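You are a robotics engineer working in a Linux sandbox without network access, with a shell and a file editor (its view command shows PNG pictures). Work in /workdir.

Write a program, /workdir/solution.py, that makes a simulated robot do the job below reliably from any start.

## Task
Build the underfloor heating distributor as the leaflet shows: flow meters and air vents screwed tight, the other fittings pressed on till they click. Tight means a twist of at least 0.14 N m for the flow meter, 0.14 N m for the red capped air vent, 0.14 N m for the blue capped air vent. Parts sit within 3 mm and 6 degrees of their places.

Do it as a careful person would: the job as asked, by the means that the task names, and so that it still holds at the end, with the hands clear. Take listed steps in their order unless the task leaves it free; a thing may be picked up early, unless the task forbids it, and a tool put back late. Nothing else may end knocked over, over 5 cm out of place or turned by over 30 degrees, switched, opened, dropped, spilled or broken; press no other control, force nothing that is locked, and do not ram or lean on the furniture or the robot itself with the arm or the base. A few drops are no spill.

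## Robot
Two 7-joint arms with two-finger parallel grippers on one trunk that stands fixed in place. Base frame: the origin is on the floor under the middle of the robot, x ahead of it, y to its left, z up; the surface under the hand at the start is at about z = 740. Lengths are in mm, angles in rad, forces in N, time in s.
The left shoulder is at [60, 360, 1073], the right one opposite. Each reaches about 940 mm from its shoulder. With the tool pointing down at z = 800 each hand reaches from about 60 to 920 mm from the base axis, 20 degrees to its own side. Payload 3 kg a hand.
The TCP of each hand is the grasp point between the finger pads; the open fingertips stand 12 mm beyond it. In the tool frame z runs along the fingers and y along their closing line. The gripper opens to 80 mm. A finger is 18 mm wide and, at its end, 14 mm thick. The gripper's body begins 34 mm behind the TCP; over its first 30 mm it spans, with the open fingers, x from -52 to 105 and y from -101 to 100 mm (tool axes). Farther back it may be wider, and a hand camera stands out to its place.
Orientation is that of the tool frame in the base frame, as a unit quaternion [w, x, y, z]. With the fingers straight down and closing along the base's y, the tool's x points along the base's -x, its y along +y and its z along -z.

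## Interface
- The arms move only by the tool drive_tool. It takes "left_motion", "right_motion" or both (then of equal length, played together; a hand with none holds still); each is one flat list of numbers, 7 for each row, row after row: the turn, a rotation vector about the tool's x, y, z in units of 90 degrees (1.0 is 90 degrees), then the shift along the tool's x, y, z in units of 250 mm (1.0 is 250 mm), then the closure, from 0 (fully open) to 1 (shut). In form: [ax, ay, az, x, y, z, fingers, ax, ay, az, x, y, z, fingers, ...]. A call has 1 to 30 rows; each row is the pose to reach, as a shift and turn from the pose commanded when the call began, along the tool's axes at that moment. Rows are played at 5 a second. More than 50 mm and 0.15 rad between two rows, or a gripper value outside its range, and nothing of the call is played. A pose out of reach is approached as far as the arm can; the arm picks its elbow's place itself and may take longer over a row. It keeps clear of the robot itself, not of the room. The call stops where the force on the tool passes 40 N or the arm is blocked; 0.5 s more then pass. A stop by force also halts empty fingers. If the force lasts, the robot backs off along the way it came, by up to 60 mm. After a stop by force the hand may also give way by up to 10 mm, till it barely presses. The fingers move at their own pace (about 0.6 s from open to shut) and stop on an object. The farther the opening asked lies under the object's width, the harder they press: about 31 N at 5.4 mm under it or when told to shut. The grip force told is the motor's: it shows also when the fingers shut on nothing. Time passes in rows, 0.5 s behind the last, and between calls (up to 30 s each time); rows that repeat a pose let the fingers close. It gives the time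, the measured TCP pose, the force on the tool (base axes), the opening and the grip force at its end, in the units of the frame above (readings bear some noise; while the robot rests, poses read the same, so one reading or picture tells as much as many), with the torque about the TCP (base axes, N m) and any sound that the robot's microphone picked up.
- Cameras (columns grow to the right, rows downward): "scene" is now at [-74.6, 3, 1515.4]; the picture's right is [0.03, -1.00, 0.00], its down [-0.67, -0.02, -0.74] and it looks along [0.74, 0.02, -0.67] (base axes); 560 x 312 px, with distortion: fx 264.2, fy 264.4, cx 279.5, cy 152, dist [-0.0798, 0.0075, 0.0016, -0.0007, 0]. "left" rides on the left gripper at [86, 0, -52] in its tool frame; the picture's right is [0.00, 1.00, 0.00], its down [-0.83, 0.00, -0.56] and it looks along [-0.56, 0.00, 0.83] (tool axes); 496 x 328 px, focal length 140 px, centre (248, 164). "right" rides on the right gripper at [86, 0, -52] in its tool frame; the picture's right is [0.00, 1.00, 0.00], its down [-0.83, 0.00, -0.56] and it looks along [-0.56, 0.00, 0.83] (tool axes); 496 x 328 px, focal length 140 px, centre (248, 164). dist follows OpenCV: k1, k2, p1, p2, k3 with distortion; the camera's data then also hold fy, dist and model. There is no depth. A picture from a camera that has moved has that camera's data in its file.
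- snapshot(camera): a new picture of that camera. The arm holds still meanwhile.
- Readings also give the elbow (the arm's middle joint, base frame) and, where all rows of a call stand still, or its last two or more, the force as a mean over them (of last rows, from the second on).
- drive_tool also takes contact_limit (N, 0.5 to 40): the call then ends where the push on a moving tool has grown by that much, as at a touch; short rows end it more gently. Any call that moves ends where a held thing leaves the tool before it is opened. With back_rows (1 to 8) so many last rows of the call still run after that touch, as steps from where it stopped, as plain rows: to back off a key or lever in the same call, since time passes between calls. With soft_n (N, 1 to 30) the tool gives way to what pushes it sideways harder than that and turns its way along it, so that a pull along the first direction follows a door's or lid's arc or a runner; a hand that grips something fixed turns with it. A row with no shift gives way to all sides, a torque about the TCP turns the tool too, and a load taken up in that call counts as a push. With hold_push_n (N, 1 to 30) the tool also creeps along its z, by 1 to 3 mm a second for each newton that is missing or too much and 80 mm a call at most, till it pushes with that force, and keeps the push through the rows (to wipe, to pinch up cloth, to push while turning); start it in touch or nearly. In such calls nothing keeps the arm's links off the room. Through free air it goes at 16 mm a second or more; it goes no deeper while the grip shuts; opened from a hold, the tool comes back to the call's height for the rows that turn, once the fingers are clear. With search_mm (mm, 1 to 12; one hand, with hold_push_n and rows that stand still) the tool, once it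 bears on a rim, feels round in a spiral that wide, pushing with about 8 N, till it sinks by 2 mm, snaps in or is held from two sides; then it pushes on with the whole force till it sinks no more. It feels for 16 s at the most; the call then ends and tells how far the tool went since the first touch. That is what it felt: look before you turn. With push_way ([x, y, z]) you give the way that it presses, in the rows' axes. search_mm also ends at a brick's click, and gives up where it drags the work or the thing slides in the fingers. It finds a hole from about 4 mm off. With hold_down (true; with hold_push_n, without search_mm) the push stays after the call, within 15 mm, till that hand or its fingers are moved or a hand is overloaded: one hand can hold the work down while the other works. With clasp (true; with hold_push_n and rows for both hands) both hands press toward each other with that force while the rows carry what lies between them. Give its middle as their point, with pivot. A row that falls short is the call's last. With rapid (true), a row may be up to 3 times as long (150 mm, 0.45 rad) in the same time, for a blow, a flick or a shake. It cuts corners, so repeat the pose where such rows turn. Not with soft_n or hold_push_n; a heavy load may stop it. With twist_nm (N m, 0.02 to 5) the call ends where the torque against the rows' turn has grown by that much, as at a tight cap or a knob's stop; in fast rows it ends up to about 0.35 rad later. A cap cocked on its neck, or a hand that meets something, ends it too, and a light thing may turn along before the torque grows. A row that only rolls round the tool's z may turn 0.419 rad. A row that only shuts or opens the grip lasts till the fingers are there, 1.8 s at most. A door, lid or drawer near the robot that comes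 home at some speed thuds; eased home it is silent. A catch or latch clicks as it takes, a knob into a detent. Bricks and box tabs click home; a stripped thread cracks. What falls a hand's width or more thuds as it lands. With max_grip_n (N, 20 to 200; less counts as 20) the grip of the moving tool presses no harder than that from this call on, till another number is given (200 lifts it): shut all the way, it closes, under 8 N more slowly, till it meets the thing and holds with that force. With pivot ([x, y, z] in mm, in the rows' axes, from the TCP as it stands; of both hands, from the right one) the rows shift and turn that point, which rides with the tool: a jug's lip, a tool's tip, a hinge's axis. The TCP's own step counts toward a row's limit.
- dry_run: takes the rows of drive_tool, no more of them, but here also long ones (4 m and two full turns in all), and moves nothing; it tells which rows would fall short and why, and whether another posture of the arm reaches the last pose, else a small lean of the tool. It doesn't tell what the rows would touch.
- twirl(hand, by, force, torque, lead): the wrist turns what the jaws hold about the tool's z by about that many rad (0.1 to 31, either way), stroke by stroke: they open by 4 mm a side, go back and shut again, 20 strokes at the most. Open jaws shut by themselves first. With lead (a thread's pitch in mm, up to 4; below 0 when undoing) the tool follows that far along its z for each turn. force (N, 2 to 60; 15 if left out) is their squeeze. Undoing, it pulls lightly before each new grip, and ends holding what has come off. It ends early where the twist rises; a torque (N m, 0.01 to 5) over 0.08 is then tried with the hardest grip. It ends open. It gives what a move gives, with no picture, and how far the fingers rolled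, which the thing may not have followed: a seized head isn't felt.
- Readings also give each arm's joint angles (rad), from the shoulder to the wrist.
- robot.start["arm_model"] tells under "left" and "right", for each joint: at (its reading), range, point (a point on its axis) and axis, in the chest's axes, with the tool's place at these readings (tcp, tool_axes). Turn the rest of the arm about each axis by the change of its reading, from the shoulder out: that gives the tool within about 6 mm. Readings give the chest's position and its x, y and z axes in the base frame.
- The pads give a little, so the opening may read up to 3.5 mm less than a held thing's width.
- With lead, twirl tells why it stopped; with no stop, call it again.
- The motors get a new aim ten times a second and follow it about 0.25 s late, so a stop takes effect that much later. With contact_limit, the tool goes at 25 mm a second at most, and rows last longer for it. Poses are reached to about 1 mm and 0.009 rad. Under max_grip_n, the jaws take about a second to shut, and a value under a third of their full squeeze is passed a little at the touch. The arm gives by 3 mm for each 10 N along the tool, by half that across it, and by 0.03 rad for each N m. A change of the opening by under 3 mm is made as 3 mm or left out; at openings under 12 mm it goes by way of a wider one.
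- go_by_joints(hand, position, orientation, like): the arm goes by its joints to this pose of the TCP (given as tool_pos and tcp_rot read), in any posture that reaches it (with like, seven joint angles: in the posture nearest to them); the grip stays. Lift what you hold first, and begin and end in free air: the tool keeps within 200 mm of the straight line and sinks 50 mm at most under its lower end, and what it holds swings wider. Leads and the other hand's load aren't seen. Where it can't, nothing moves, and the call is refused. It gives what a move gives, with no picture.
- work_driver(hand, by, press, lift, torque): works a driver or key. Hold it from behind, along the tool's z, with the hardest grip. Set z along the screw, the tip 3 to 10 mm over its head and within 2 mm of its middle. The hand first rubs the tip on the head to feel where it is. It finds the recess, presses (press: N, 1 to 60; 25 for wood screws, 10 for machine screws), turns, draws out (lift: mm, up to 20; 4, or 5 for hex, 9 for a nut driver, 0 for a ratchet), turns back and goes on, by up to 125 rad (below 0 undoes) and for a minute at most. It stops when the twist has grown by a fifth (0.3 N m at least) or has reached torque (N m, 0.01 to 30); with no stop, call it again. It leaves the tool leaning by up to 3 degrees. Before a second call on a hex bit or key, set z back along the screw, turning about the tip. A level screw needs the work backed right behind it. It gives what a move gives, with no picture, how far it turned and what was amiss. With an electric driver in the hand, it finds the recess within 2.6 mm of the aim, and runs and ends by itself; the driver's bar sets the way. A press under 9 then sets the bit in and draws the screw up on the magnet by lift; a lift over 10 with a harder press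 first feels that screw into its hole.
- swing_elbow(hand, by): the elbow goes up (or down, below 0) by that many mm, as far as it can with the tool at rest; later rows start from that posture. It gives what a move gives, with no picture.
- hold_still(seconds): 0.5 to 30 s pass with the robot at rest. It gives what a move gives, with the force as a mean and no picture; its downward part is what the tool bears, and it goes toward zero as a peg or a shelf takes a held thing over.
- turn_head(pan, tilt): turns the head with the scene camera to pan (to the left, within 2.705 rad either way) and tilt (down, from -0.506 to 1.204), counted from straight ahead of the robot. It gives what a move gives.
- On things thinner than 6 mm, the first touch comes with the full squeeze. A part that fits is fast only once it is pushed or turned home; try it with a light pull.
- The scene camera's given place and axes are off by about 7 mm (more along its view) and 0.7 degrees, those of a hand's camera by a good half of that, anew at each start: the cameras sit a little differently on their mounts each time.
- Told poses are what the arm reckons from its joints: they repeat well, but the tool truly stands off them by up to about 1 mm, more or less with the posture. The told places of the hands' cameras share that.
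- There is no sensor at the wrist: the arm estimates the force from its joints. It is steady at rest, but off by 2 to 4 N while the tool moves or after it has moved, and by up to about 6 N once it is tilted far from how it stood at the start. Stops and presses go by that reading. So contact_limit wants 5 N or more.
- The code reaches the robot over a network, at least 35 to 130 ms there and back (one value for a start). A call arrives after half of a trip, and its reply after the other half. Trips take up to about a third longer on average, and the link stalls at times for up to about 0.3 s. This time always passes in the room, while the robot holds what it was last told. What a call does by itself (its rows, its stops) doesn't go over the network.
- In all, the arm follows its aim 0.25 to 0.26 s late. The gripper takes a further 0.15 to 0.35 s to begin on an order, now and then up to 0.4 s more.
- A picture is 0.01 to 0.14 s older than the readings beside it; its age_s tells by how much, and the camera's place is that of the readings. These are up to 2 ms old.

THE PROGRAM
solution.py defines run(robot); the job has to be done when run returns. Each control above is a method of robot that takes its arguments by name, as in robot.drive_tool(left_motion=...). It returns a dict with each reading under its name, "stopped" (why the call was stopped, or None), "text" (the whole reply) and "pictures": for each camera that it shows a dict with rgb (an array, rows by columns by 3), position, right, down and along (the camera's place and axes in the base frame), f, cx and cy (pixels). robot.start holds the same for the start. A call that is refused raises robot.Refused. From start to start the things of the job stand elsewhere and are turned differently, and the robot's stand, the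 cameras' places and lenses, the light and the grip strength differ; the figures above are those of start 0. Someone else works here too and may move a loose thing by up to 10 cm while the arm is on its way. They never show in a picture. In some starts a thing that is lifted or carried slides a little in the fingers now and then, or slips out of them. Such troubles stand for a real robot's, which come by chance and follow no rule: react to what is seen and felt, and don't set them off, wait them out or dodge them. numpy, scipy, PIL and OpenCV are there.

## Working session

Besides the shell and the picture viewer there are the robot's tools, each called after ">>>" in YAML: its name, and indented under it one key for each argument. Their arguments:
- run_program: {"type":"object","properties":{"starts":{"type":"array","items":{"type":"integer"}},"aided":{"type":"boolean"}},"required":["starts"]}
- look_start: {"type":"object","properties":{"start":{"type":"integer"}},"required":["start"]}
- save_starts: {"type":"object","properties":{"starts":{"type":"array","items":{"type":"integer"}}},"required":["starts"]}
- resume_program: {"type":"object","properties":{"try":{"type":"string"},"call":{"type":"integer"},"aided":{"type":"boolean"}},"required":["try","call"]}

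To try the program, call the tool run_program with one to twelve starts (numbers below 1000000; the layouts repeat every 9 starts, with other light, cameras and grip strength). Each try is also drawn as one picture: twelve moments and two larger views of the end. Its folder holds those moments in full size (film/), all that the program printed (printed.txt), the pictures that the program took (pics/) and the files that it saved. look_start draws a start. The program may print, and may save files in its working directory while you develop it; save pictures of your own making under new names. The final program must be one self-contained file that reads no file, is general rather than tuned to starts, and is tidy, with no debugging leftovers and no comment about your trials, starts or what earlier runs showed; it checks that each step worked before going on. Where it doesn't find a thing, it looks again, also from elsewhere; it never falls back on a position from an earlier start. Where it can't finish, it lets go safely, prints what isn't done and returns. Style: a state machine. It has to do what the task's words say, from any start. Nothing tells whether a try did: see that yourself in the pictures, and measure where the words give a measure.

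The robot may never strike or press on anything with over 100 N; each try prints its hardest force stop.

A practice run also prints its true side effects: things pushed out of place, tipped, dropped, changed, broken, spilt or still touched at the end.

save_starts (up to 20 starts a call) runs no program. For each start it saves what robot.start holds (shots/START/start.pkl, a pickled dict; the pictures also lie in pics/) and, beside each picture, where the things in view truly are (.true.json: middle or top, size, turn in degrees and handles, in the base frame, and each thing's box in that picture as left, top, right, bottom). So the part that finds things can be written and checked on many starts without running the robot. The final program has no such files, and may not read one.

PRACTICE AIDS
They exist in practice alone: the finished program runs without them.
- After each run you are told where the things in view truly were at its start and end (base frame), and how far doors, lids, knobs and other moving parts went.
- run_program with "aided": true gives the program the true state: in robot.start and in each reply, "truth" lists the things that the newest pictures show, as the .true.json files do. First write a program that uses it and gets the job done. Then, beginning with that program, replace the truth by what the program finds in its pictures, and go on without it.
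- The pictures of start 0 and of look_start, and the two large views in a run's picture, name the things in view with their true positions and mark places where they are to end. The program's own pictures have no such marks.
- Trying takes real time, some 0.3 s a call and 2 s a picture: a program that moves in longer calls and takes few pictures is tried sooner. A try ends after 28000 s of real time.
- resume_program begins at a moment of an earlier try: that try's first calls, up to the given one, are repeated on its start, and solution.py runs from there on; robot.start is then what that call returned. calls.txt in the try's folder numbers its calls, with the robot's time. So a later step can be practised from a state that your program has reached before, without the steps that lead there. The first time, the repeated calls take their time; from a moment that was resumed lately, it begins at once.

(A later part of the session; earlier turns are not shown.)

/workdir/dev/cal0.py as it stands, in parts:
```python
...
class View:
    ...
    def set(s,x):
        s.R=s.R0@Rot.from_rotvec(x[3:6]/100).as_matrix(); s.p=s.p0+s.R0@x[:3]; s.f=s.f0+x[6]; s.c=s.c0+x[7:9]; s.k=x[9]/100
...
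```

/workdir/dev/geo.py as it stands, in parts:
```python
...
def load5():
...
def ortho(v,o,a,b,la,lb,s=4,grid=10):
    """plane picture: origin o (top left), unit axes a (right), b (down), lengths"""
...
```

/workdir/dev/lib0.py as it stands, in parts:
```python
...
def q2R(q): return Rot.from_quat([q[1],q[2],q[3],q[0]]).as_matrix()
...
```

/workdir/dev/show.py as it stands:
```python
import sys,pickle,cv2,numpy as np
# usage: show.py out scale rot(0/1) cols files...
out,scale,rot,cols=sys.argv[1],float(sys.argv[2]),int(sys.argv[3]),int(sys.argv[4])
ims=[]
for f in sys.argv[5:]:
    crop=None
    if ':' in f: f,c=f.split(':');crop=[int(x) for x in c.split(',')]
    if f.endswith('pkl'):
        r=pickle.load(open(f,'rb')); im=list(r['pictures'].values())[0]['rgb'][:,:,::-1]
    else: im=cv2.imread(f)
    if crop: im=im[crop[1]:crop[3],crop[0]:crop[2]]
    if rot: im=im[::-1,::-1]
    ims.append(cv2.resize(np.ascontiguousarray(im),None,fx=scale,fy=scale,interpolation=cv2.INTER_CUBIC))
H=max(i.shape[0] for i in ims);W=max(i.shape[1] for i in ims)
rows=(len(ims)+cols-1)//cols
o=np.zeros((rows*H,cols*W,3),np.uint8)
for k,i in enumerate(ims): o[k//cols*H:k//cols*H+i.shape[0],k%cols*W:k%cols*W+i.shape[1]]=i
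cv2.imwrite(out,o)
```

```bash
cd /workdir; head -27 runs/006_start0/printed.txt; cd dev; cat > t2.py <<'EOF'
from geo import *
V,cal=load5()
G={}
for i in range(8):
    v=View('../runs/006_start0/g%d.pkl'%i); v.set(cal['r']); G[i]=v
    print(i,v.p,v.st['left_tool_pos'])
def tool_ortho(v,axis,off,s=4):
    # picture in the left tool's frame
    R=q2R(v.st['left_tcp_rot']);t=np.array(v.st['left_tool_pos'])
    class W: 
        rgb=v.rgb
        def proj(P): return v.proj(P@R.T+t)
    if axis=='x': return ortho(W,[-80,off,-130],[1,0,0],[0,0,1],220,150,s)
    return ortho(W,[off,-110,-130],[0,1,0],[0,0,1],220,150,s)
cv2.imwrite('../v/a.png',np.vstack([np.hstack([tool_ortho(G[5],'x',-100),tool_ortho(G[6],'x',-15)]),np.hstack([tool_ortho(G[2],'y',-10),tool_ortho(G[4],'y',-10)]),np.hstack([tool_ortho(G[0],'x',-100),tool_ortho(G[7],'y',86)])]))
EOF
python3 t2.py
```

```text
move left [560 150 950] err [-0.5 -0.2  0.5] [0.002 0.    0.   ] F [0.8, 1.1, 1.3] open 80.0 stop None pics []
move right [ 560 -200  950] err [-0.2  0.8 -1. ] [-0.002 -0.004  0.002] F [0.2, 0.2, -0.9] open 80.0 stop None pics []
0.3 [560.2, -199.5, 949.3] [0.001, -0.001, 1.0, 0.0] [0.2, 0.4, -0.9] [-0.17, 0.12, -0.11]
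0.3 [560.2, -199.5, 949.3] [0.001, -0.001, 1.0, 0.0] [0.2, 0.4, -0.9] [-0.15, 0.11, -0.12]
0.3 [560.2, -199.5, 949.3] [0.001, -0.001, 1.0, 0.0] [0.2, 0.4, -0.9] [-0.18, 0.11, -0.12]
0.3 [559.2, -199.8, 949.6] [0.001, -0.001, 1.0, 0.0] [0.9, 0.2, -1.0] [-0.03, 0.06, -0.17]
0.3 [559.2, -199.8, 949.5] [0.001, -0.001, 1.0, 0.0] [0.9, 0.2, -1.0] [-0.02, 0.06, -0.15]
-0.3 [559.2, -199.8, 949.5] [0.001, -0.001, 1.0, 0.0] [0.9, 0.2, -1.0] [0.0, 0.09, -0.16]
-0.3 [559.2, -199.8, 949.5] [0.001, -0.001, 1.0, 0.0] [0.9, 0.2, -1.0] [-0.02, 0.06, -0.18]
-0.3 [560.3, -199.6, 949.6] [0.0, -0.001, 1.0, 0.0] [0.0, 0.5, -1.4] [-0.16, 0.08, -0.15]
-0.3 [560.2, -199.5, 949.6] [0.001, -0.001, 1.0, 0.0] [-0.1, 0.5, -1.4] [-0.17, 0.08, -0.13]
-0.3 [560.3, -199.5, 949.6] [0.001, -0.001, 1.0, 0.0] [-0.1, 0.5, -1.4] [-0.16, 0.09, -0.13]
0 [560.2, -199.5, 949.6] [0.001, -0.001, 1.0, 0.0] [-0.1, 0.5, -1.4] [-0.15, 0.08, -0.13]
0 [560.3, -199.5, 949.6] [0.001, -0.001, 1.0, 0.0] [-0.1, 0.5, -1.3] [-0.16, 0.07, -0.13]
2 [558.2, -199.6, 949.4] [0.001, -0.001, 1.0, 0.0] [1.3, 0.2, -0.2] [-0.17, 0.26, -0.1]
0 [558.2, -199.7, 949.5] [0.001, -0.001, 1.0, 0.0] [1.4, 0.2, -0.2] [-0.15, 0.29, -0.12]
-2 [560.4, -199.8, 949.5] [0.0, -0.001, 1.0, 0.0] [0.6, 0.4, -1.0] [-0.07, 0.19, -0.14]
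0 [560.4, -199.7, 949.5] [0.001, -0.001, 1.0, 0.0] [0.6, 0.3, -1.0] [-0.07, 0.17, -0.14]
0.003 [560.4, -199.7, 949.5] [0.001, -0.001, 1.0, 0.0] [0.6, 0.3, -1.1] [-0.07, 0.18, -0.11]
0.003 [560.4, -199.7, 949.5] [0.001, 0.003, 1.0, 0.0] [1.0, -0.1, -1.3] [-0.09, 0.21, -0.1]
0.003 [560.4, -199.7, 949.5] [0.001, 0.003, 1.0, 0.0] [0.9, 0.0, -1.3] [-0.09, 0.21, -0.1]
0.003 [560.4, -199.7, 949.5] [0.001, 0.003, 1.0, 0.0] [1.0, 0.0, -1.4] [-0.12, 0.21, -0.1]
-0.003 [560.5, -199.7, 949.5] [0.001, 0.003, 1.0, 0.0] [1.0, 0.0, -1.3] [-0.1, 0.21, -0.09]
-0.003 [560.4, -199.7, 949.5] [0.001, 0.003, 1.0, 0.0] [1.0, 0.0, -1.3] [-0.1, 0.2, -0.08]
-0.003 [560.4, -199.7, 949.5] [0.001, 0.003, 1.0, 0.0] [1.0, 0.0, -1.3] [-0.12, 0.2, -0.11]
-0.003 [560.4, -199.7, 949.5] [0.001, -0.001, 1.0, 0.0] [0.3, 0.6, -1.1] [-0.19, 0.08, -0.01]
move right [ 560  -60 1000] err [ 0.9 -0.5 -0.2] [ 0.002  0.003 -0.002] F [-0.9, -0.3, 0.0] open 80.0 stop None pics []
0 [ 561.994 -146.426  957.467] [559.6, 150.2, 950.1]
1 [560.501 -95.427 958.065] [559.5, 150.3, 950.1]
2 [560.501 -95.627 958.065] [560.8, 119.1, 950.1]
3 [560.501 -95.527 958.065] [559.6, 120.7, 949.4]
4 [562.18  -95.723 917.674] [559.4, 120.8, 949.7]
5 [562.181 -95.723 917.771] [560.3, 149.9, 950.4]
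6 [476.846 -96.807 918.915] [560.1, 149.8, 950.3]
7 [ 561.089 -186.224  917.563] [559.8, 150.4, 949.5]
```

View /workdir/v/a.png

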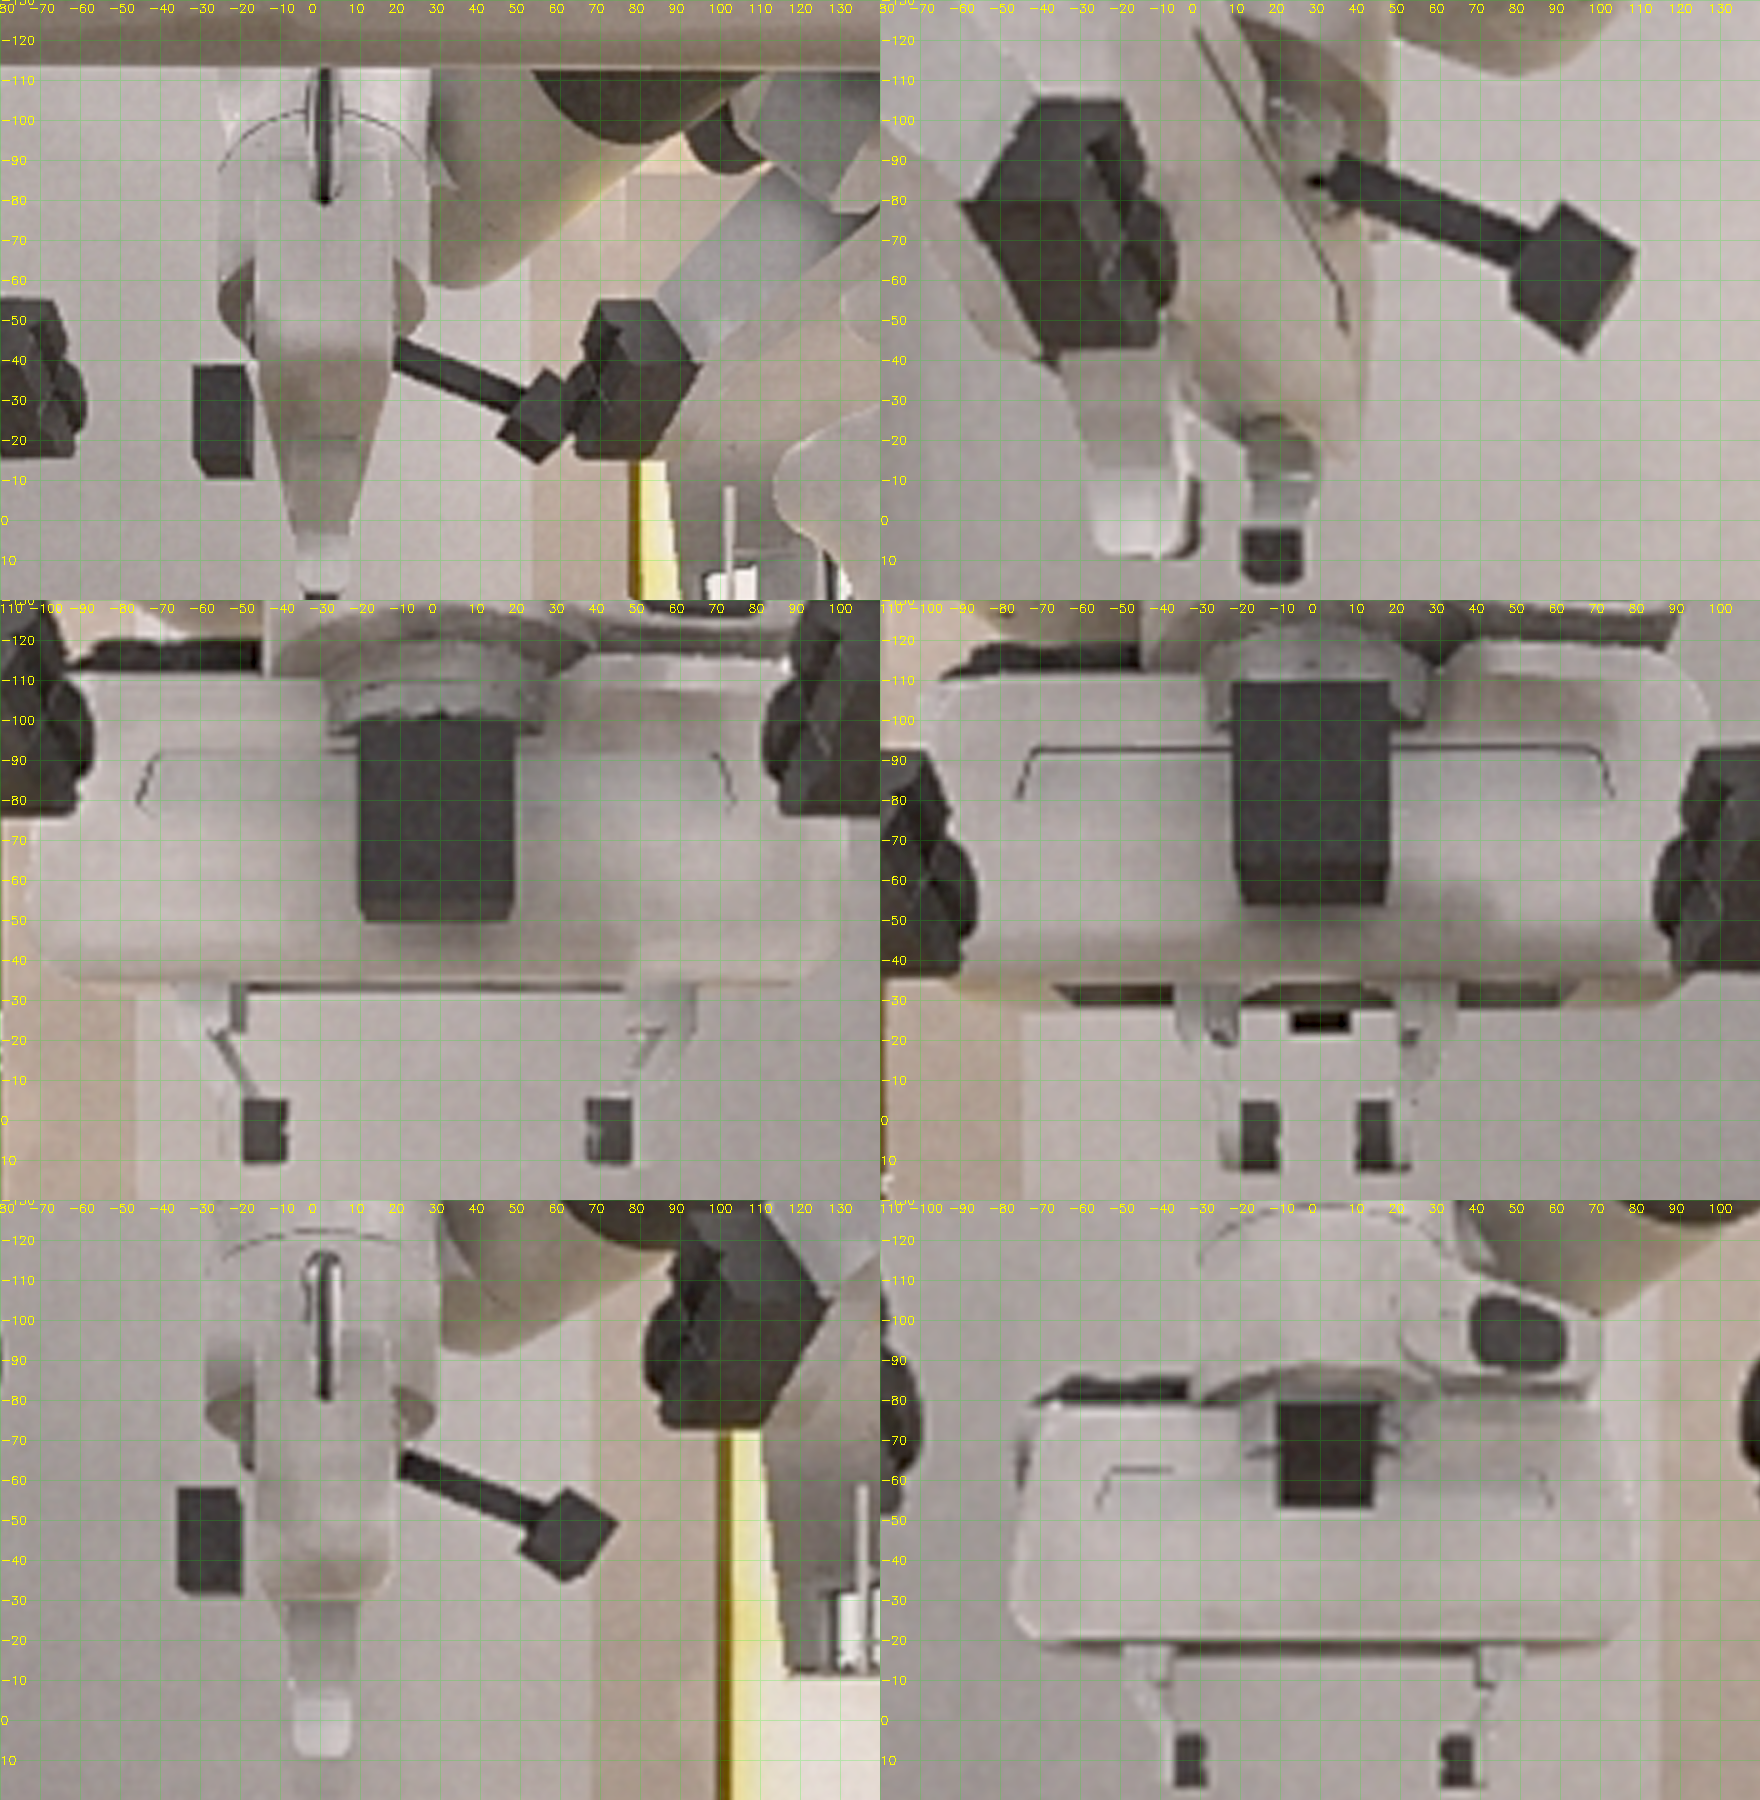

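```bash
cd /workdir; cat > dev/lib1.py <<'EOF'
import numpy as np, pickle, cv2
from scipy.spatial.transform import Rotation as Rot
np.set_printoptions(precision=2,suppress=True,linewidth=200)
def q2R(q): return Rot.from_quat([q[1],q[2],q[3],q[0]]).as_matrix()
DOWN=np.diag([-1.,1,-1])
def Rz(d): return Rot.from_euler('z',d,degrees=True).as_matrix()
def Ry(d): return Rot.from_euler('y',d,degrees=True).as_matrix()
def Rx(d): return Rot.from_euler('x',d,degrees=True).as_matrix()
A=lambda *x:np.array(x,float)
SKIP=('left_','right_','time','chest','head','right joints','left joints')
class Arm:
    def __init__(s,robot,h):
        s.r=robot; s.h=h; s.last=robot.start; s.sync(); s.g=1-s.last[h+'_opening']/80
        if s.last[h+'_finger_force']>5: s.g=1
        s.g=min(1,max(0,s.g))
    def sync(s): s.p,s.R=s.meas()
    def meas(s): return np.array(s.last[s.h+'_tool_pos'],float), q2R(s.last[s.h+'_tcp_rot'])
    def row(s,p,R,g): return [*(Rot.from_matrix(s.R.T@R).as_rotvec()/(np.pi/2)),*(s.R.T@(p-s.p)/250),g]
    def log(s,tag,r):
        s.last=r; p,R=s.meas(); h=s.h
        extra=[l for l in r['text'].split('\n') if not l.startswith(SKIP) or ' hand ' in l]
        print(r['time'],tag,h,p,'e',p-s.p,Rot.from_matrix(R@s.R.T).as_rotvec()*1000//1,'F',r[h+'_wrist_force'],'T',r[h+'_ft_torque'],'o',r[h+'_opening'],r[h+'_finger_force'],'|',r['stopped'],extra)
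    def play(s,poses,tag='',**kw):
        r=s.r.drive_tool(**{s.h+'_motion':[float(x) for q in poses for x in s.row(*q)]},**kw)
        s.p,s.R,s.g=poses[-1]; s.log(tag,r)
        if r['stopped'] or 'hold_push_n' in kw or 'out of reach' in r['text']: s.sync()
        return r
    def line(s,p,R,step=40,ang=0.13,g=None):
        p=np.array(p,float); rv=Rot.from_matrix(s.R.T@R).as_rotvec()
        n=max(1,int(np.ceil(max(np.linalg.norm(p-s.p)/step,np.linalg.norm(rv)/ang))))
        return [(s.p+(p-s.p)*k/n,s.R@Rot.from_rotvec(rv*k/n).as_matrix(),s.g if g is None else g) for k in range(1,n+1)]
    def move(s,p,R=None,step=40,ang=0.13,g=None,extra=0,**kw):
        P=s.line(p,s.R if R is None else R,step,ang,g); P+=P[-1:]*extra
        for i in range(0,len(P),30):
            r=s.play(P[i:i+30],'move',**kw)
            if r['stopped']: break
        return r
    def grip(s,w,n=3,**kw): return s.play([(s.p,s.R,1-w/80)]*n,'grip',**kw)
    def still(s,n=3,**kw): return s.play([(s.p,s.R,s.g)]*n,'still',**kw)
    def push(s,f,n=6,**kw):
        return s.still(n,hold_push_n=f,push_way=[float(x) for x in s.R.T@A(0,0,-1)],**kw)
    def snap(s,name):
        r=s.r.snapshot(camera=s.h); r['state']={k:v for k,v in s.last.items() if k!='pictures'}
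        pickle.dump(r,open(name+'.pkl','wb')); return r
EOF
cat > dev/e3.py <<'EOF'
def run(robot):
    a=Arm(robot,'right'); l=Arm(robot,'left')
    l.move([720,60,950],Rz(-60)@DOWN)
    R=Ry(-28)@Rz(90)@DOWN; c=A(930,-293,782); p=c-3.5*R[:,2]
    a.move([800,-293,920],Rz(90)@DOWN)
    a.move(p-R[:,2]*70,R,g=1-58/80); a.snap('a0')
    a.move(p,R,step=10,contact_limit=8); a.snap('a1')
    a.still(3)
    a.grip(0,5); a.snap('a2'); l.snap('l2')
    a.still(10); a.snap('a3')
    a.move(p+A(-5,0,40),step=10,extra=3); a.snap('a4'); l.snap('l4')
    a.still(15)
    a.move(p+A(-30,0,110),step=20,extra=3); a.snap('a5')
    a.move([780,-290,920],Rz(90)@DOWN,step=20,ang=0.07,extra=3); a.snap('a6'); l.snap('l6')
EOF
cat dev/lib1.py dev/e3.py > solution.py
```

```text
(no output)
```

>>> run_program:
  starts: [0]

```text
start 0: the program ran to its end; ended at 27 s after 21 calls; force stops 0; side effects: none; picture: runs/007_start0/film.png
truly, at the start (base frame, mm): red banded manifold bar middle [930.0, 258.0, 778.0], turned -90.0 degrees; blue banded manifold bar middle [930.0, -267.0, 778.0], turned -90.0 degrees; bar clamp middle [566.0, 288.0, 747.0], turned -123.0 degrees; bar clamp middle [606.0, 342.0, 747.0], turned -94.0 degrees; bar clamp middle [598.0, -376.0, 747.0], turned -52.0 degrees; bar clamp middle [744.0, -388.0, 747.0], turned -95.0 degrees; flow meter middle [729.0, 214.0, 769.0], turned -76.0 degrees; flow meter middle [835.0, 234.0, 769.0], turned -120.0 degrees; flow meter middle [856.0, 337.0, 769.0], turned -126.0 degrees; valve actuator middle [847.0, -238.0, 765.0], turned -81.0 degrees; valve actuator middle [746.0, -205.0, 765.0], turned -112.0 degrees; valve actuator middle [857.0, -348.0, 765.0], turned -60.0 degrees; red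 capped air vent middle [764.0, 160.0, 764.0], turned -65.0 degrees; blue capped air vent middle [833.0, -167.0, 764.0], turned -117.0 degrees; red dial thermometer middle [730.0, 291.0, 751.0], turned -97.0 degrees; blue dial thermometer middle [734.0, -290.0, 751.0], turned -63.0 degrees
truly, at the end (base frame, mm): red banded manifold bar middle [930.0, 258.0, 778.0], turned -90.0 degrees; blue banded manifold bar middle [939.0, -271.0, 778.0], turned -85.0 degrees; bar clamp middle [566.0, 288.0, 747.0], turned -123.0 degrees; bar clamp middle [606.0, 342.0, 747.0], turned -94.0 degrees; bar clamp middle [598.0, -376.0, 747.0], turned -52.0 degrees; bar clamp middle [744.0, -388.0, 747.0], turned -95.0 degrees; flow meter middle [729.0, 214.0, 769.0], turned -76.0 degrees; flow meter middle [835.0, 234.0, 769.0], turned -120.0 degrees; flow meter middle [856.0, 337.0, 769.0], turned -126.0 degrees; valve actuator middle [847.0, -238.0, 765.0], turned -81.0 degrees; valve actuator middle [746.0, -205.0, 765.0], turned -112.0 degrees; valve actuator middle [857.0, -348.0, 765.0], turned -60.0 degrees; red capped air vent middle [764.0, 160.0, 764.0], turned -65.0 degrees; blue capped air vent middle [833.0, -167.0, 764.0], turned -117.0 degrees; red dial thermometer middle [730.0, 291.0, 751.0], turned -97.0 degrees; blue dial thermometer middle [734.0, -290.0, 751.0], turned -63.0 degrees
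2.4 move left [719.7  60.9 950. ] e [-0.3  0.9  0. ] [-3.  3. -3.] F [-1.1, 0.6, 1.5] T [-0.04, -0.33, -0.04] o 80.0 0.1 | None []
5.5 move right [ 799.9 -292.4  921.1] e [-0.1  0.6  1.1] [0. 5. 5.] F [-0.4, 1.2, -0.8] T [-0.31, 0.01, -0.05] o 80.0 0.1 | None []
7.0 move right [ 895.3 -292.9  846.4] e [-0.19  0.1  -0.5 ] [-2.  3.  4.] F [0.1, 0.8, 0.0] T [-0.33, 0.12, 0.02] o 58.0 0.1 | None []
10.4 move right [ 928.4 -292.3  784.4] e [ 0.04  0.7  -0.69] [-1.  3.  1.] F [1.7, 0.0, 1.8] T [-0.2, 0.35, -0.04] o 58.0 0.1 | None []
11.7 still right [ 928.5 -292.5  784.6] e [ 0.14  0.5  -0.49] [-1.  3.  1.] F [1.8, 0.1, 1.4] T [-0.16, 0.35, -0.03] o 58.0 0.1 | None []
13.8 grip right [ 928.5 -292.6  784.7] e [ 0.14  0.4  -0.39] [-1.  5.  1.] F [2.0, -0.3, 1.4] T [-0.2, 0.46, -0.32] o 42.8 30.9 | None []
16.5 still right [ 928.5 -292.6  784.8] e [ 0.14  0.4  -0.29] [-1.  5.  1.] F [2.3, 0.1, 1.4] T [-0.23, 0.44, -0.27] o 42.6 30.8 | None []
18.5 move right [ 925.3 -292.3  818.7] e [ 1.94  0.7  -6.39] [-3. -2.  2.] F [0.8, 0.9, 0.7] T [-0.26, 0.1, -0.2] o 0.0 23.5 | stopped in row 4 (right hand): the held thing left the tool; the commanded pose is now the measured one ['stopped in row 4 (right hand): the held thing left the tool; the commanded pose is now the measured one']
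22.2 still right [ 925.4 -292.1  818.7] e [0.1 0.2 0. ] [0. 0. 0.] F [1.0, 1.7, 0.3] T [-0.27, 0.11, -0.19] o 0.0 23.4 | None []
24.3 move right [ 898.7 -293.   895. ] e [ 0.34  0.   -0.09] [0. 0. 0.] F [1.1, 1.0, 0.3] T [-0.09, 0.26, -0.2] o 0.0 24.3 | None []
27.0 move right [ 780.  -289.5  919.6] e [ 0.   0.5 -0.4] [-3. -1.  2.] F [0.6, 0.7, -0.2] T [-0.1, 0.22, -0.19] o 0.0 23.8 | None []
```

```bash
cd /workdir; R=runs/007_start0; python3 dev/show.py v/a.png 2 1 2 $R/a1.pkl:98,100,398,310 $R/a2.pkl:98,100,398,310 $R/a3.pkl:98,100,398,310 $R/a4.pkl:98,100,398,310
```

```text
(no output)
```

View /workdir/v/a.png

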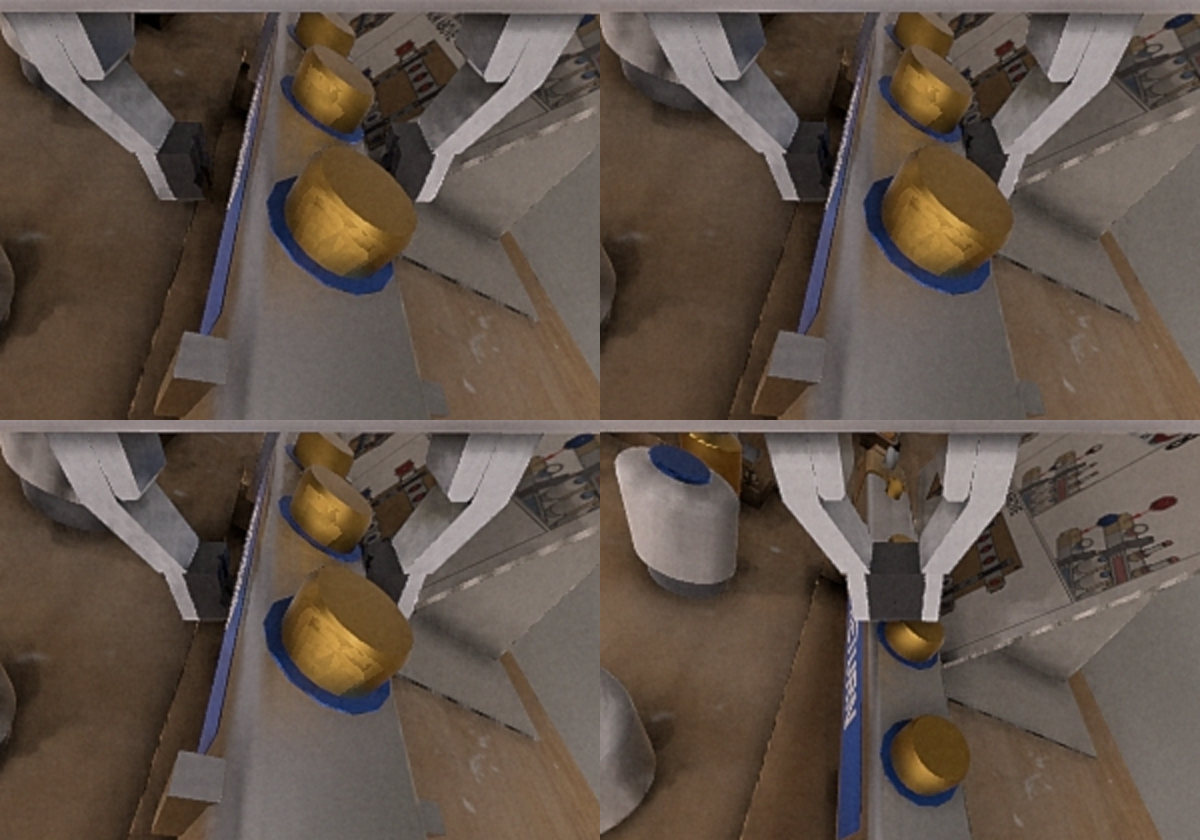

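```bash
cd /workdir; cat runs/007_start0/calls.txt | head -14; cat > dev/e3.py <<'EOF'
def run(robot):
    a=Arm(robot,'right'); p=a.p.copy()
    for i in range(1,9):
        a.move(p+A(0,0,2*i),extra=3)
        if i%2==0: a.snap('a%d'%i)
EOF
cat dev/lib1.py dev/e3.py > solution.py
```

```text
1 2.4 s drive_tool
2 5.5 s drive_tool
3 7.0 s drive_tool
4 7.1 s snapshot
5 10.4 s drive_tool
6 10.5 s snapshot
7 11.7 s drive_tool
8 13.8 s drive_tool
9 13.9 s snapshot
10 13.9 s snapshot
11 16.5 s drive_tool
12 16.6 s snapshot
13 18.5 s drive_tool
14 18.6 s snapshot
```

>>> resume_program:
  try: "007_start0"
  call: 11

```text
start 0: the program ran to its end; ended at 28 s after 12 calls; force stops 0; side effects: heat back bar is still touched; picture: runs/008_start0/film.png
truly, at the start (base frame, mm): red banded manifold bar middle [930.0, 258.0, 778.0], turned -90.0 degrees; blue banded manifold bar middle [930.0, -267.0, 778.0], turned -90.0 degrees; bar clamp middle [566.0, 288.0, 747.0], turned -123.0 degrees; bar clamp middle [606.0, 342.0, 747.0], turned -94.0 degrees; bar clamp middle [598.0, -376.0, 747.0], turned -52.0 degrees; bar clamp middle [744.0, -388.0, 747.0], turned -95.0 degrees; flow meter middle [729.0, 214.0, 769.0], turned -76.0 degrees; flow meter middle [835.0, 234.0, 769.0], turned -120.0 degrees; flow meter middle [856.0, 337.0, 769.0], turned -126.0 degrees; valve actuator middle [847.0, -238.0, 765.0], turned -81.0 degrees; valve actuator middle [746.0, -205.0, 765.0], turned -112.0 degrees; valve actuator middle [857.0, -348.0, 765.0], turned -60.0 degrees; red capped air vent middle [764.0, 160.0, 764.0], turned -65.0 degrees; blue capped air vent middle [833.0, -167.0, 764.0], turned -117.0 degrees; red dial thermometer middle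 [730.0, 291.0, 751.0], turned -97.0 degrees; blue dial thermometer middle [734.0, -290.0, 751.0], turned -63.0 degrees
truly, at the end (base frame, mm): red banded manifold bar middle [930.0, 258.0, 778.0], turned -90.0 degrees; blue banded manifold bar middle [934.0, -267.0, 785.0], turned -90.0 degrees; bar clamp middle [566.0, 288.0, 747.0], turned -123.0 degrees; bar clamp middle [606.0, 342.0, 747.0], turned -94.0 degrees; bar clamp middle [598.0, -376.0, 747.0], turned -52.0 degrees; bar clamp middle [744.0, -388.0, 747.0], turned -95.0 degrees; flow meter middle [729.0, 214.0, 769.0], turned -76.0 degrees; flow meter middle [835.0, 234.0, 769.0], turned -120.0 degrees; flow meter middle [856.0, 337.0, 769.0], turned -126.0 degrees; valve actuator middle [847.0, -238.0, 765.0], turned -81.0 degrees; valve actuator middle [746.0, -205.0, 765.0], turned -112.0 degrees; valve actuator middle [857.0, -348.0, 765.0], turned -60.0 degrees; red capped air vent middle [764.0, 160.0, 764.0], turned -65.0 degrees; blue capped air vent middle [833.0, -167.0, 764.0], turned -117.0 degrees; red dial thermometer middle [730.0, 291.0, 751.0], turned -97.0 degrees; blue dial thermometer middle [734.0, -290.0, 751.0], turned -63.0 degrees
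17.9 move right [ 928.1 -292.6  784.7] e [-0.2  0.1 -2. ] [ 0. -2.  3.] F [1.7, 0.3, -3.6] T [-0.18, 0.4, -0.16] o 42.6 30.7 | None []
19.2 move right [ 928.1 -292.7  787.1] e [-0.2  0.  -1.6] [-3. -2.  2.] F [0.8, 0.0, -6.4] T [-0.28, 0.13, -0.02] o 42.6 30.9 | None []
20.6 move right [ 928.  -293.   788.7] e [-0.3 -0.3 -2. ] [-3. -2.  2.] F [1.5, -0.2, -5.5] T [-0.36, 0.21, -0.15] o 42.4 30.0 | None []
22.5 move right [ 928.3 -293.   795.3] e [ 0.  -0.3  2.6] [-4. -5.  6.] F [-0.3, 0.5, 1.8] T [-0.18, 0.15, -0.04] o 33.9 31.0 | None []
23.9 move right [ 928.2 -293.   795.5] e [-0.1 -0.3  0.8] [-5. -3.  4.] F [-0.3, 0.5, 1.5] T [-0.17, 0.17, -0.05] o 33.8 30.7 | None []
25.3 move right [ 927.3 -292.8  796.8] e [-1.  -0.1  0.1] [-3. -2.  5.] F [-0.1, 0.3, -0.5] T [-0.43, 0.26, 0.0] o 32.5 31.0 | None []
26.7 move right [ 927.7 -292.9  797.2] e [-0.6 -0.2 -1.5] [-2. -4.  4.] F [1.3, 0.6, -5.6] T [-0.28, 0.17, -0.11] o 32.1 31.3 | None []
28.1 move right [ 927.7 -292.3  798.6] e [-0.6  0.4 -2.1] [-7. -3.  4.] F [1.4, 0.4, -7.2] T [-0.38, 0.04, -0.16] o 32.1 31.0 | None []
```

```bash
cd /workdir; R=runs/008_start0; python3 dev/show.py v/a.png 2 1 2 $R/a2.pkl:98,100,398,310 $R/a4.pkl:98,100,398,310 $R/a6.pkl:98,100,398,310 $R/a8.pkl:98,100,398,310
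```

```text
(no output)
```

View /workdir/v/a.png

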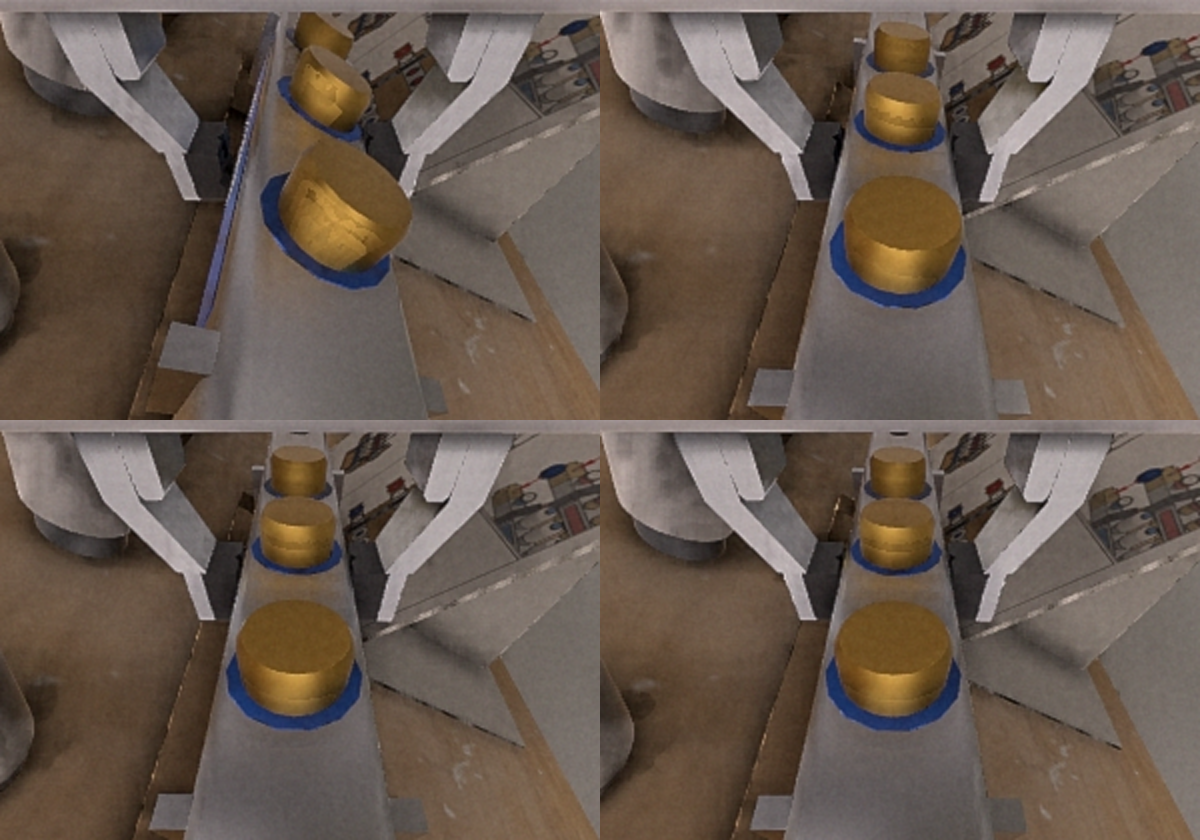

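```bash
cd /workdir; cat runs/008_start0/calls.txt | tail -3; cat > dev/e3.py <<'EOF'
def run(robot):
    a=Arm(robot,'right'); p=a.p.copy(); l=Arm(robot,'left')
    for i in range(1,4):
        a.move(p+A(0,0,5*i),extra=3)
    a.snap('a0')
    a.move(p+A(-30,0,110),step=15,extra=3); a.snap('a1')
    a.move([780,-290,920],Rz(90)@DOWN,step=20,ang=0.07,extra=3); a.snap('a2'); l.snap('l2')
    a.still(25); a.snap('a3')
EOF
cat dev/lib1.py dev/e3.py > solution.py
```

```text
21 26.7 s drive_tool
22 28.1 s drive_tool
23 28.1 s snapshot
```

>>> resume_program:
  try: "008_start0"
  call: 22

```text
start 0: the program ran to its end; ended at 43 s after 11 calls; force stops 0; side effects: heat back bar is still touched; picture: runs/009_start0/film.png
truly, at the start (base frame, mm): red banded manifold bar middle [930.0, 258.0, 778.0], turned -90.0 degrees; blue banded manifold bar middle [930.0, -267.0, 778.0], turned -90.0 degrees; bar clamp middle [566.0, 288.0, 747.0], turned -123.0 degrees; bar clamp middle [606.0, 342.0, 747.0], turned -94.0 degrees; bar clamp middle [598.0, -376.0, 747.0], turned -52.0 degrees; bar clamp middle [744.0, -388.0, 747.0], turned -95.0 degrees; flow meter middle [729.0, 214.0, 769.0], turned -76.0 degrees; flow meter middle [835.0, 234.0, 769.0], turned -120.0 degrees; flow meter middle [856.0, 337.0, 769.0], turned -126.0 degrees; valve actuator middle [847.0, -238.0, 765.0], turned -81.0 degrees; valve actuator middle [746.0, -205.0, 765.0], turned -112.0 degrees; valve actuator middle [857.0, -348.0, 765.0], turned -60.0 degrees; red capped air vent middle [764.0, 160.0, 764.0], turned -65.0 degrees; blue capped air vent middle [833.0, -167.0, 764.0], turned -117.0 degrees; red dial thermometer middle [730.0, 291.0, 751.0],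 turned -97.0 degrees; blue dial thermometer middle [734.0, -290.0, 751.0], turned -63.0 degrees
truly, at the end (base frame, mm): red banded manifold bar middle [930.0, 258.0, 778.0], turned -90.0 degrees; blue banded manifold bar middle [780.0, -265.0, 907.0], turned -90.0 degrees; bar clamp middle [566.0, 288.0, 747.0], turned -123.0 degrees; bar clamp middle [606.0, 342.0, 747.0], turned -94.0 degrees; bar clamp middle [598.0, -376.0, 747.0], turned -52.0 degrees; bar clamp middle [744.0, -388.0, 747.0], turned -95.0 degrees; flow meter middle [729.0, 214.0, 769.0], turned -76.0 degrees; flow meter middle [835.0, 234.0, 769.0], turned -120.0 degrees; flow meter middle [856.0, 337.0, 769.0], turned -126.0 degrees; valve actuator middle [847.0, -238.0, 765.0], turned -81.0 degrees; valve actuator middle [746.0, -205.0, 765.0], turned -112.0 degrees; valve actuator middle [857.0, -348.0, 765.0], turned -60.0 degrees; red capped air vent middle [764.0, 160.0, 764.0], turned -65.0 degrees; blue capped air vent middle [833.0, -167.0, 764.0], turned -117.0 degrees; red dial thermometer middle [730.0, 291.0, 751.0], turned -97.0 degrees; blue dial thermometer middle [734.0, -290.0, 751.0], turned -63.0 degrees
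29.4 move right [ 927.3 -292.8  805.5] e [-0.2 -0.5  1.9] [ 4.  1. -2.] F [0.0, 0.7, -6.4] T [-0.34, -0.01, -0.08] o 32.1 30.4 | None []
30.9 move right [ 927.2 -292.7  810.7] e [-0.3 -0.4  2.1] [ 4.  1. -1.] F [0.1, 0.0, -8.2] T [-0.33, -0.03, -0.11] o 32.1 30.7 | None []
32.2 move right [ 927.4 -292.8  815.5] e [-0.1 -0.5  1.9] [ 4.  1. -1.] F [1.6, 0.8, -6.6] T [-0.4, 0.15, -0.15] o 32.1 31.2 | None []
34.9 move right [ 897.6 -293.1  910.6] e [ 0.1 -0.8  2. ] [ 4.  1. -1.] F [0.5, 0.5, -7.4] T [-0.28, 0.19, -0.2] o 32.1 31.0 | None []
37.5 move right [ 780.3 -290.5  921.7] e [ 0.3 -0.5  1.7] [ 8. -3. -3.] F [0.8, 0.2, -7.5] T [-0.21, 0.2, -0.08] o 32.0 30.7 | None []
43.2 still right [ 780.3 -290.5  921.7] e [ 0.3 -0.5  1.7] [ 8. -3. -3.] F [0.8, 0.1, -7.5] T [-0.21, 0.19, -0.07] o 32.0 30.5 | None []
```

```bash
cd /workdir; R=runs/009_start0; python3 dev/show.py v/a.png 1.5 1 3 $R/a0.pkl:78,20,418,310 $R/a1.pkl:78,20,418,310 $R/a2.pkl:78,20,418,310 $R/a3.pkl:78,20,418,310 $R/l2.pkl:78,20,418,310
```

```text
(no output)
```

View /workdir/v/a.png

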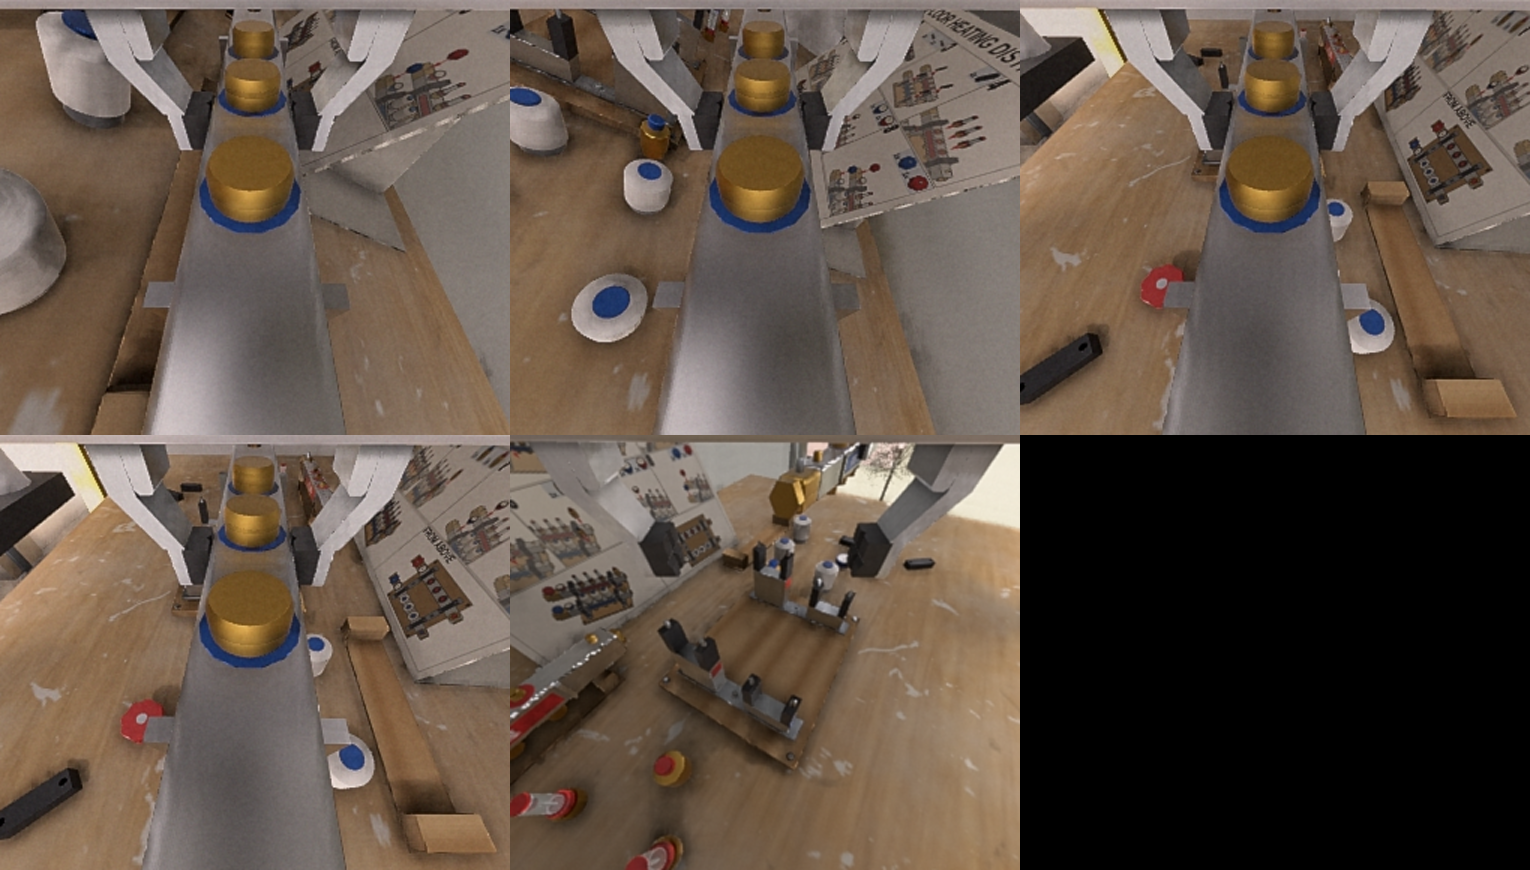

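```bash
cd /workdir; tail -2 runs/009_start0/calls.txt; cat > dev/e3.py <<'EOF'
def run(robot):
    a=Arm(robot,'right'); l=Arm(robot,'left')
    l.move([600,350,1000],DOWN)
    R=Rz(90)@DOWN
    a.move([710,-27.5,920],R,step=25,extra=2); a.snap('a0')
    a.move([710,-27.5,850],R,step=15,extra=2); a.snap('a1')
    for dx,dy,dyaw in ((0,0,0),(1,0,0),(2,0,0),(3,0,0),(-1,0,0),(-2,0,0),(0,1,0),(0,2,0),(0,3,0),(0,-1,0),(0,-2,0),(0,-3,0),(0,0,1)):
        print('==',dx,dy,dyaw)
        a.move([710+dx,-27.5+dy,850],Rz(dyaw)@R,step=10,extra=2)
        a.move([710+dx,-27.5+dy,825],step=2,contact_limit=7)
    a.move([710,-27.5,850],R,step=10,extra=2)
    a.move([710,-27.5,803],R,step=2,contact_limit=12); a.snap('a2')
    a.push(15)
    a.grip(50); a.snap('a3')
    a.move(a.p+A(0,0,80)); a.snap('a4')
EOF
cat dev/lib1.py dev/e3.py > solution.py
```

```text
32 43.2 s drive_tool
33 43.2 s snapshot
```

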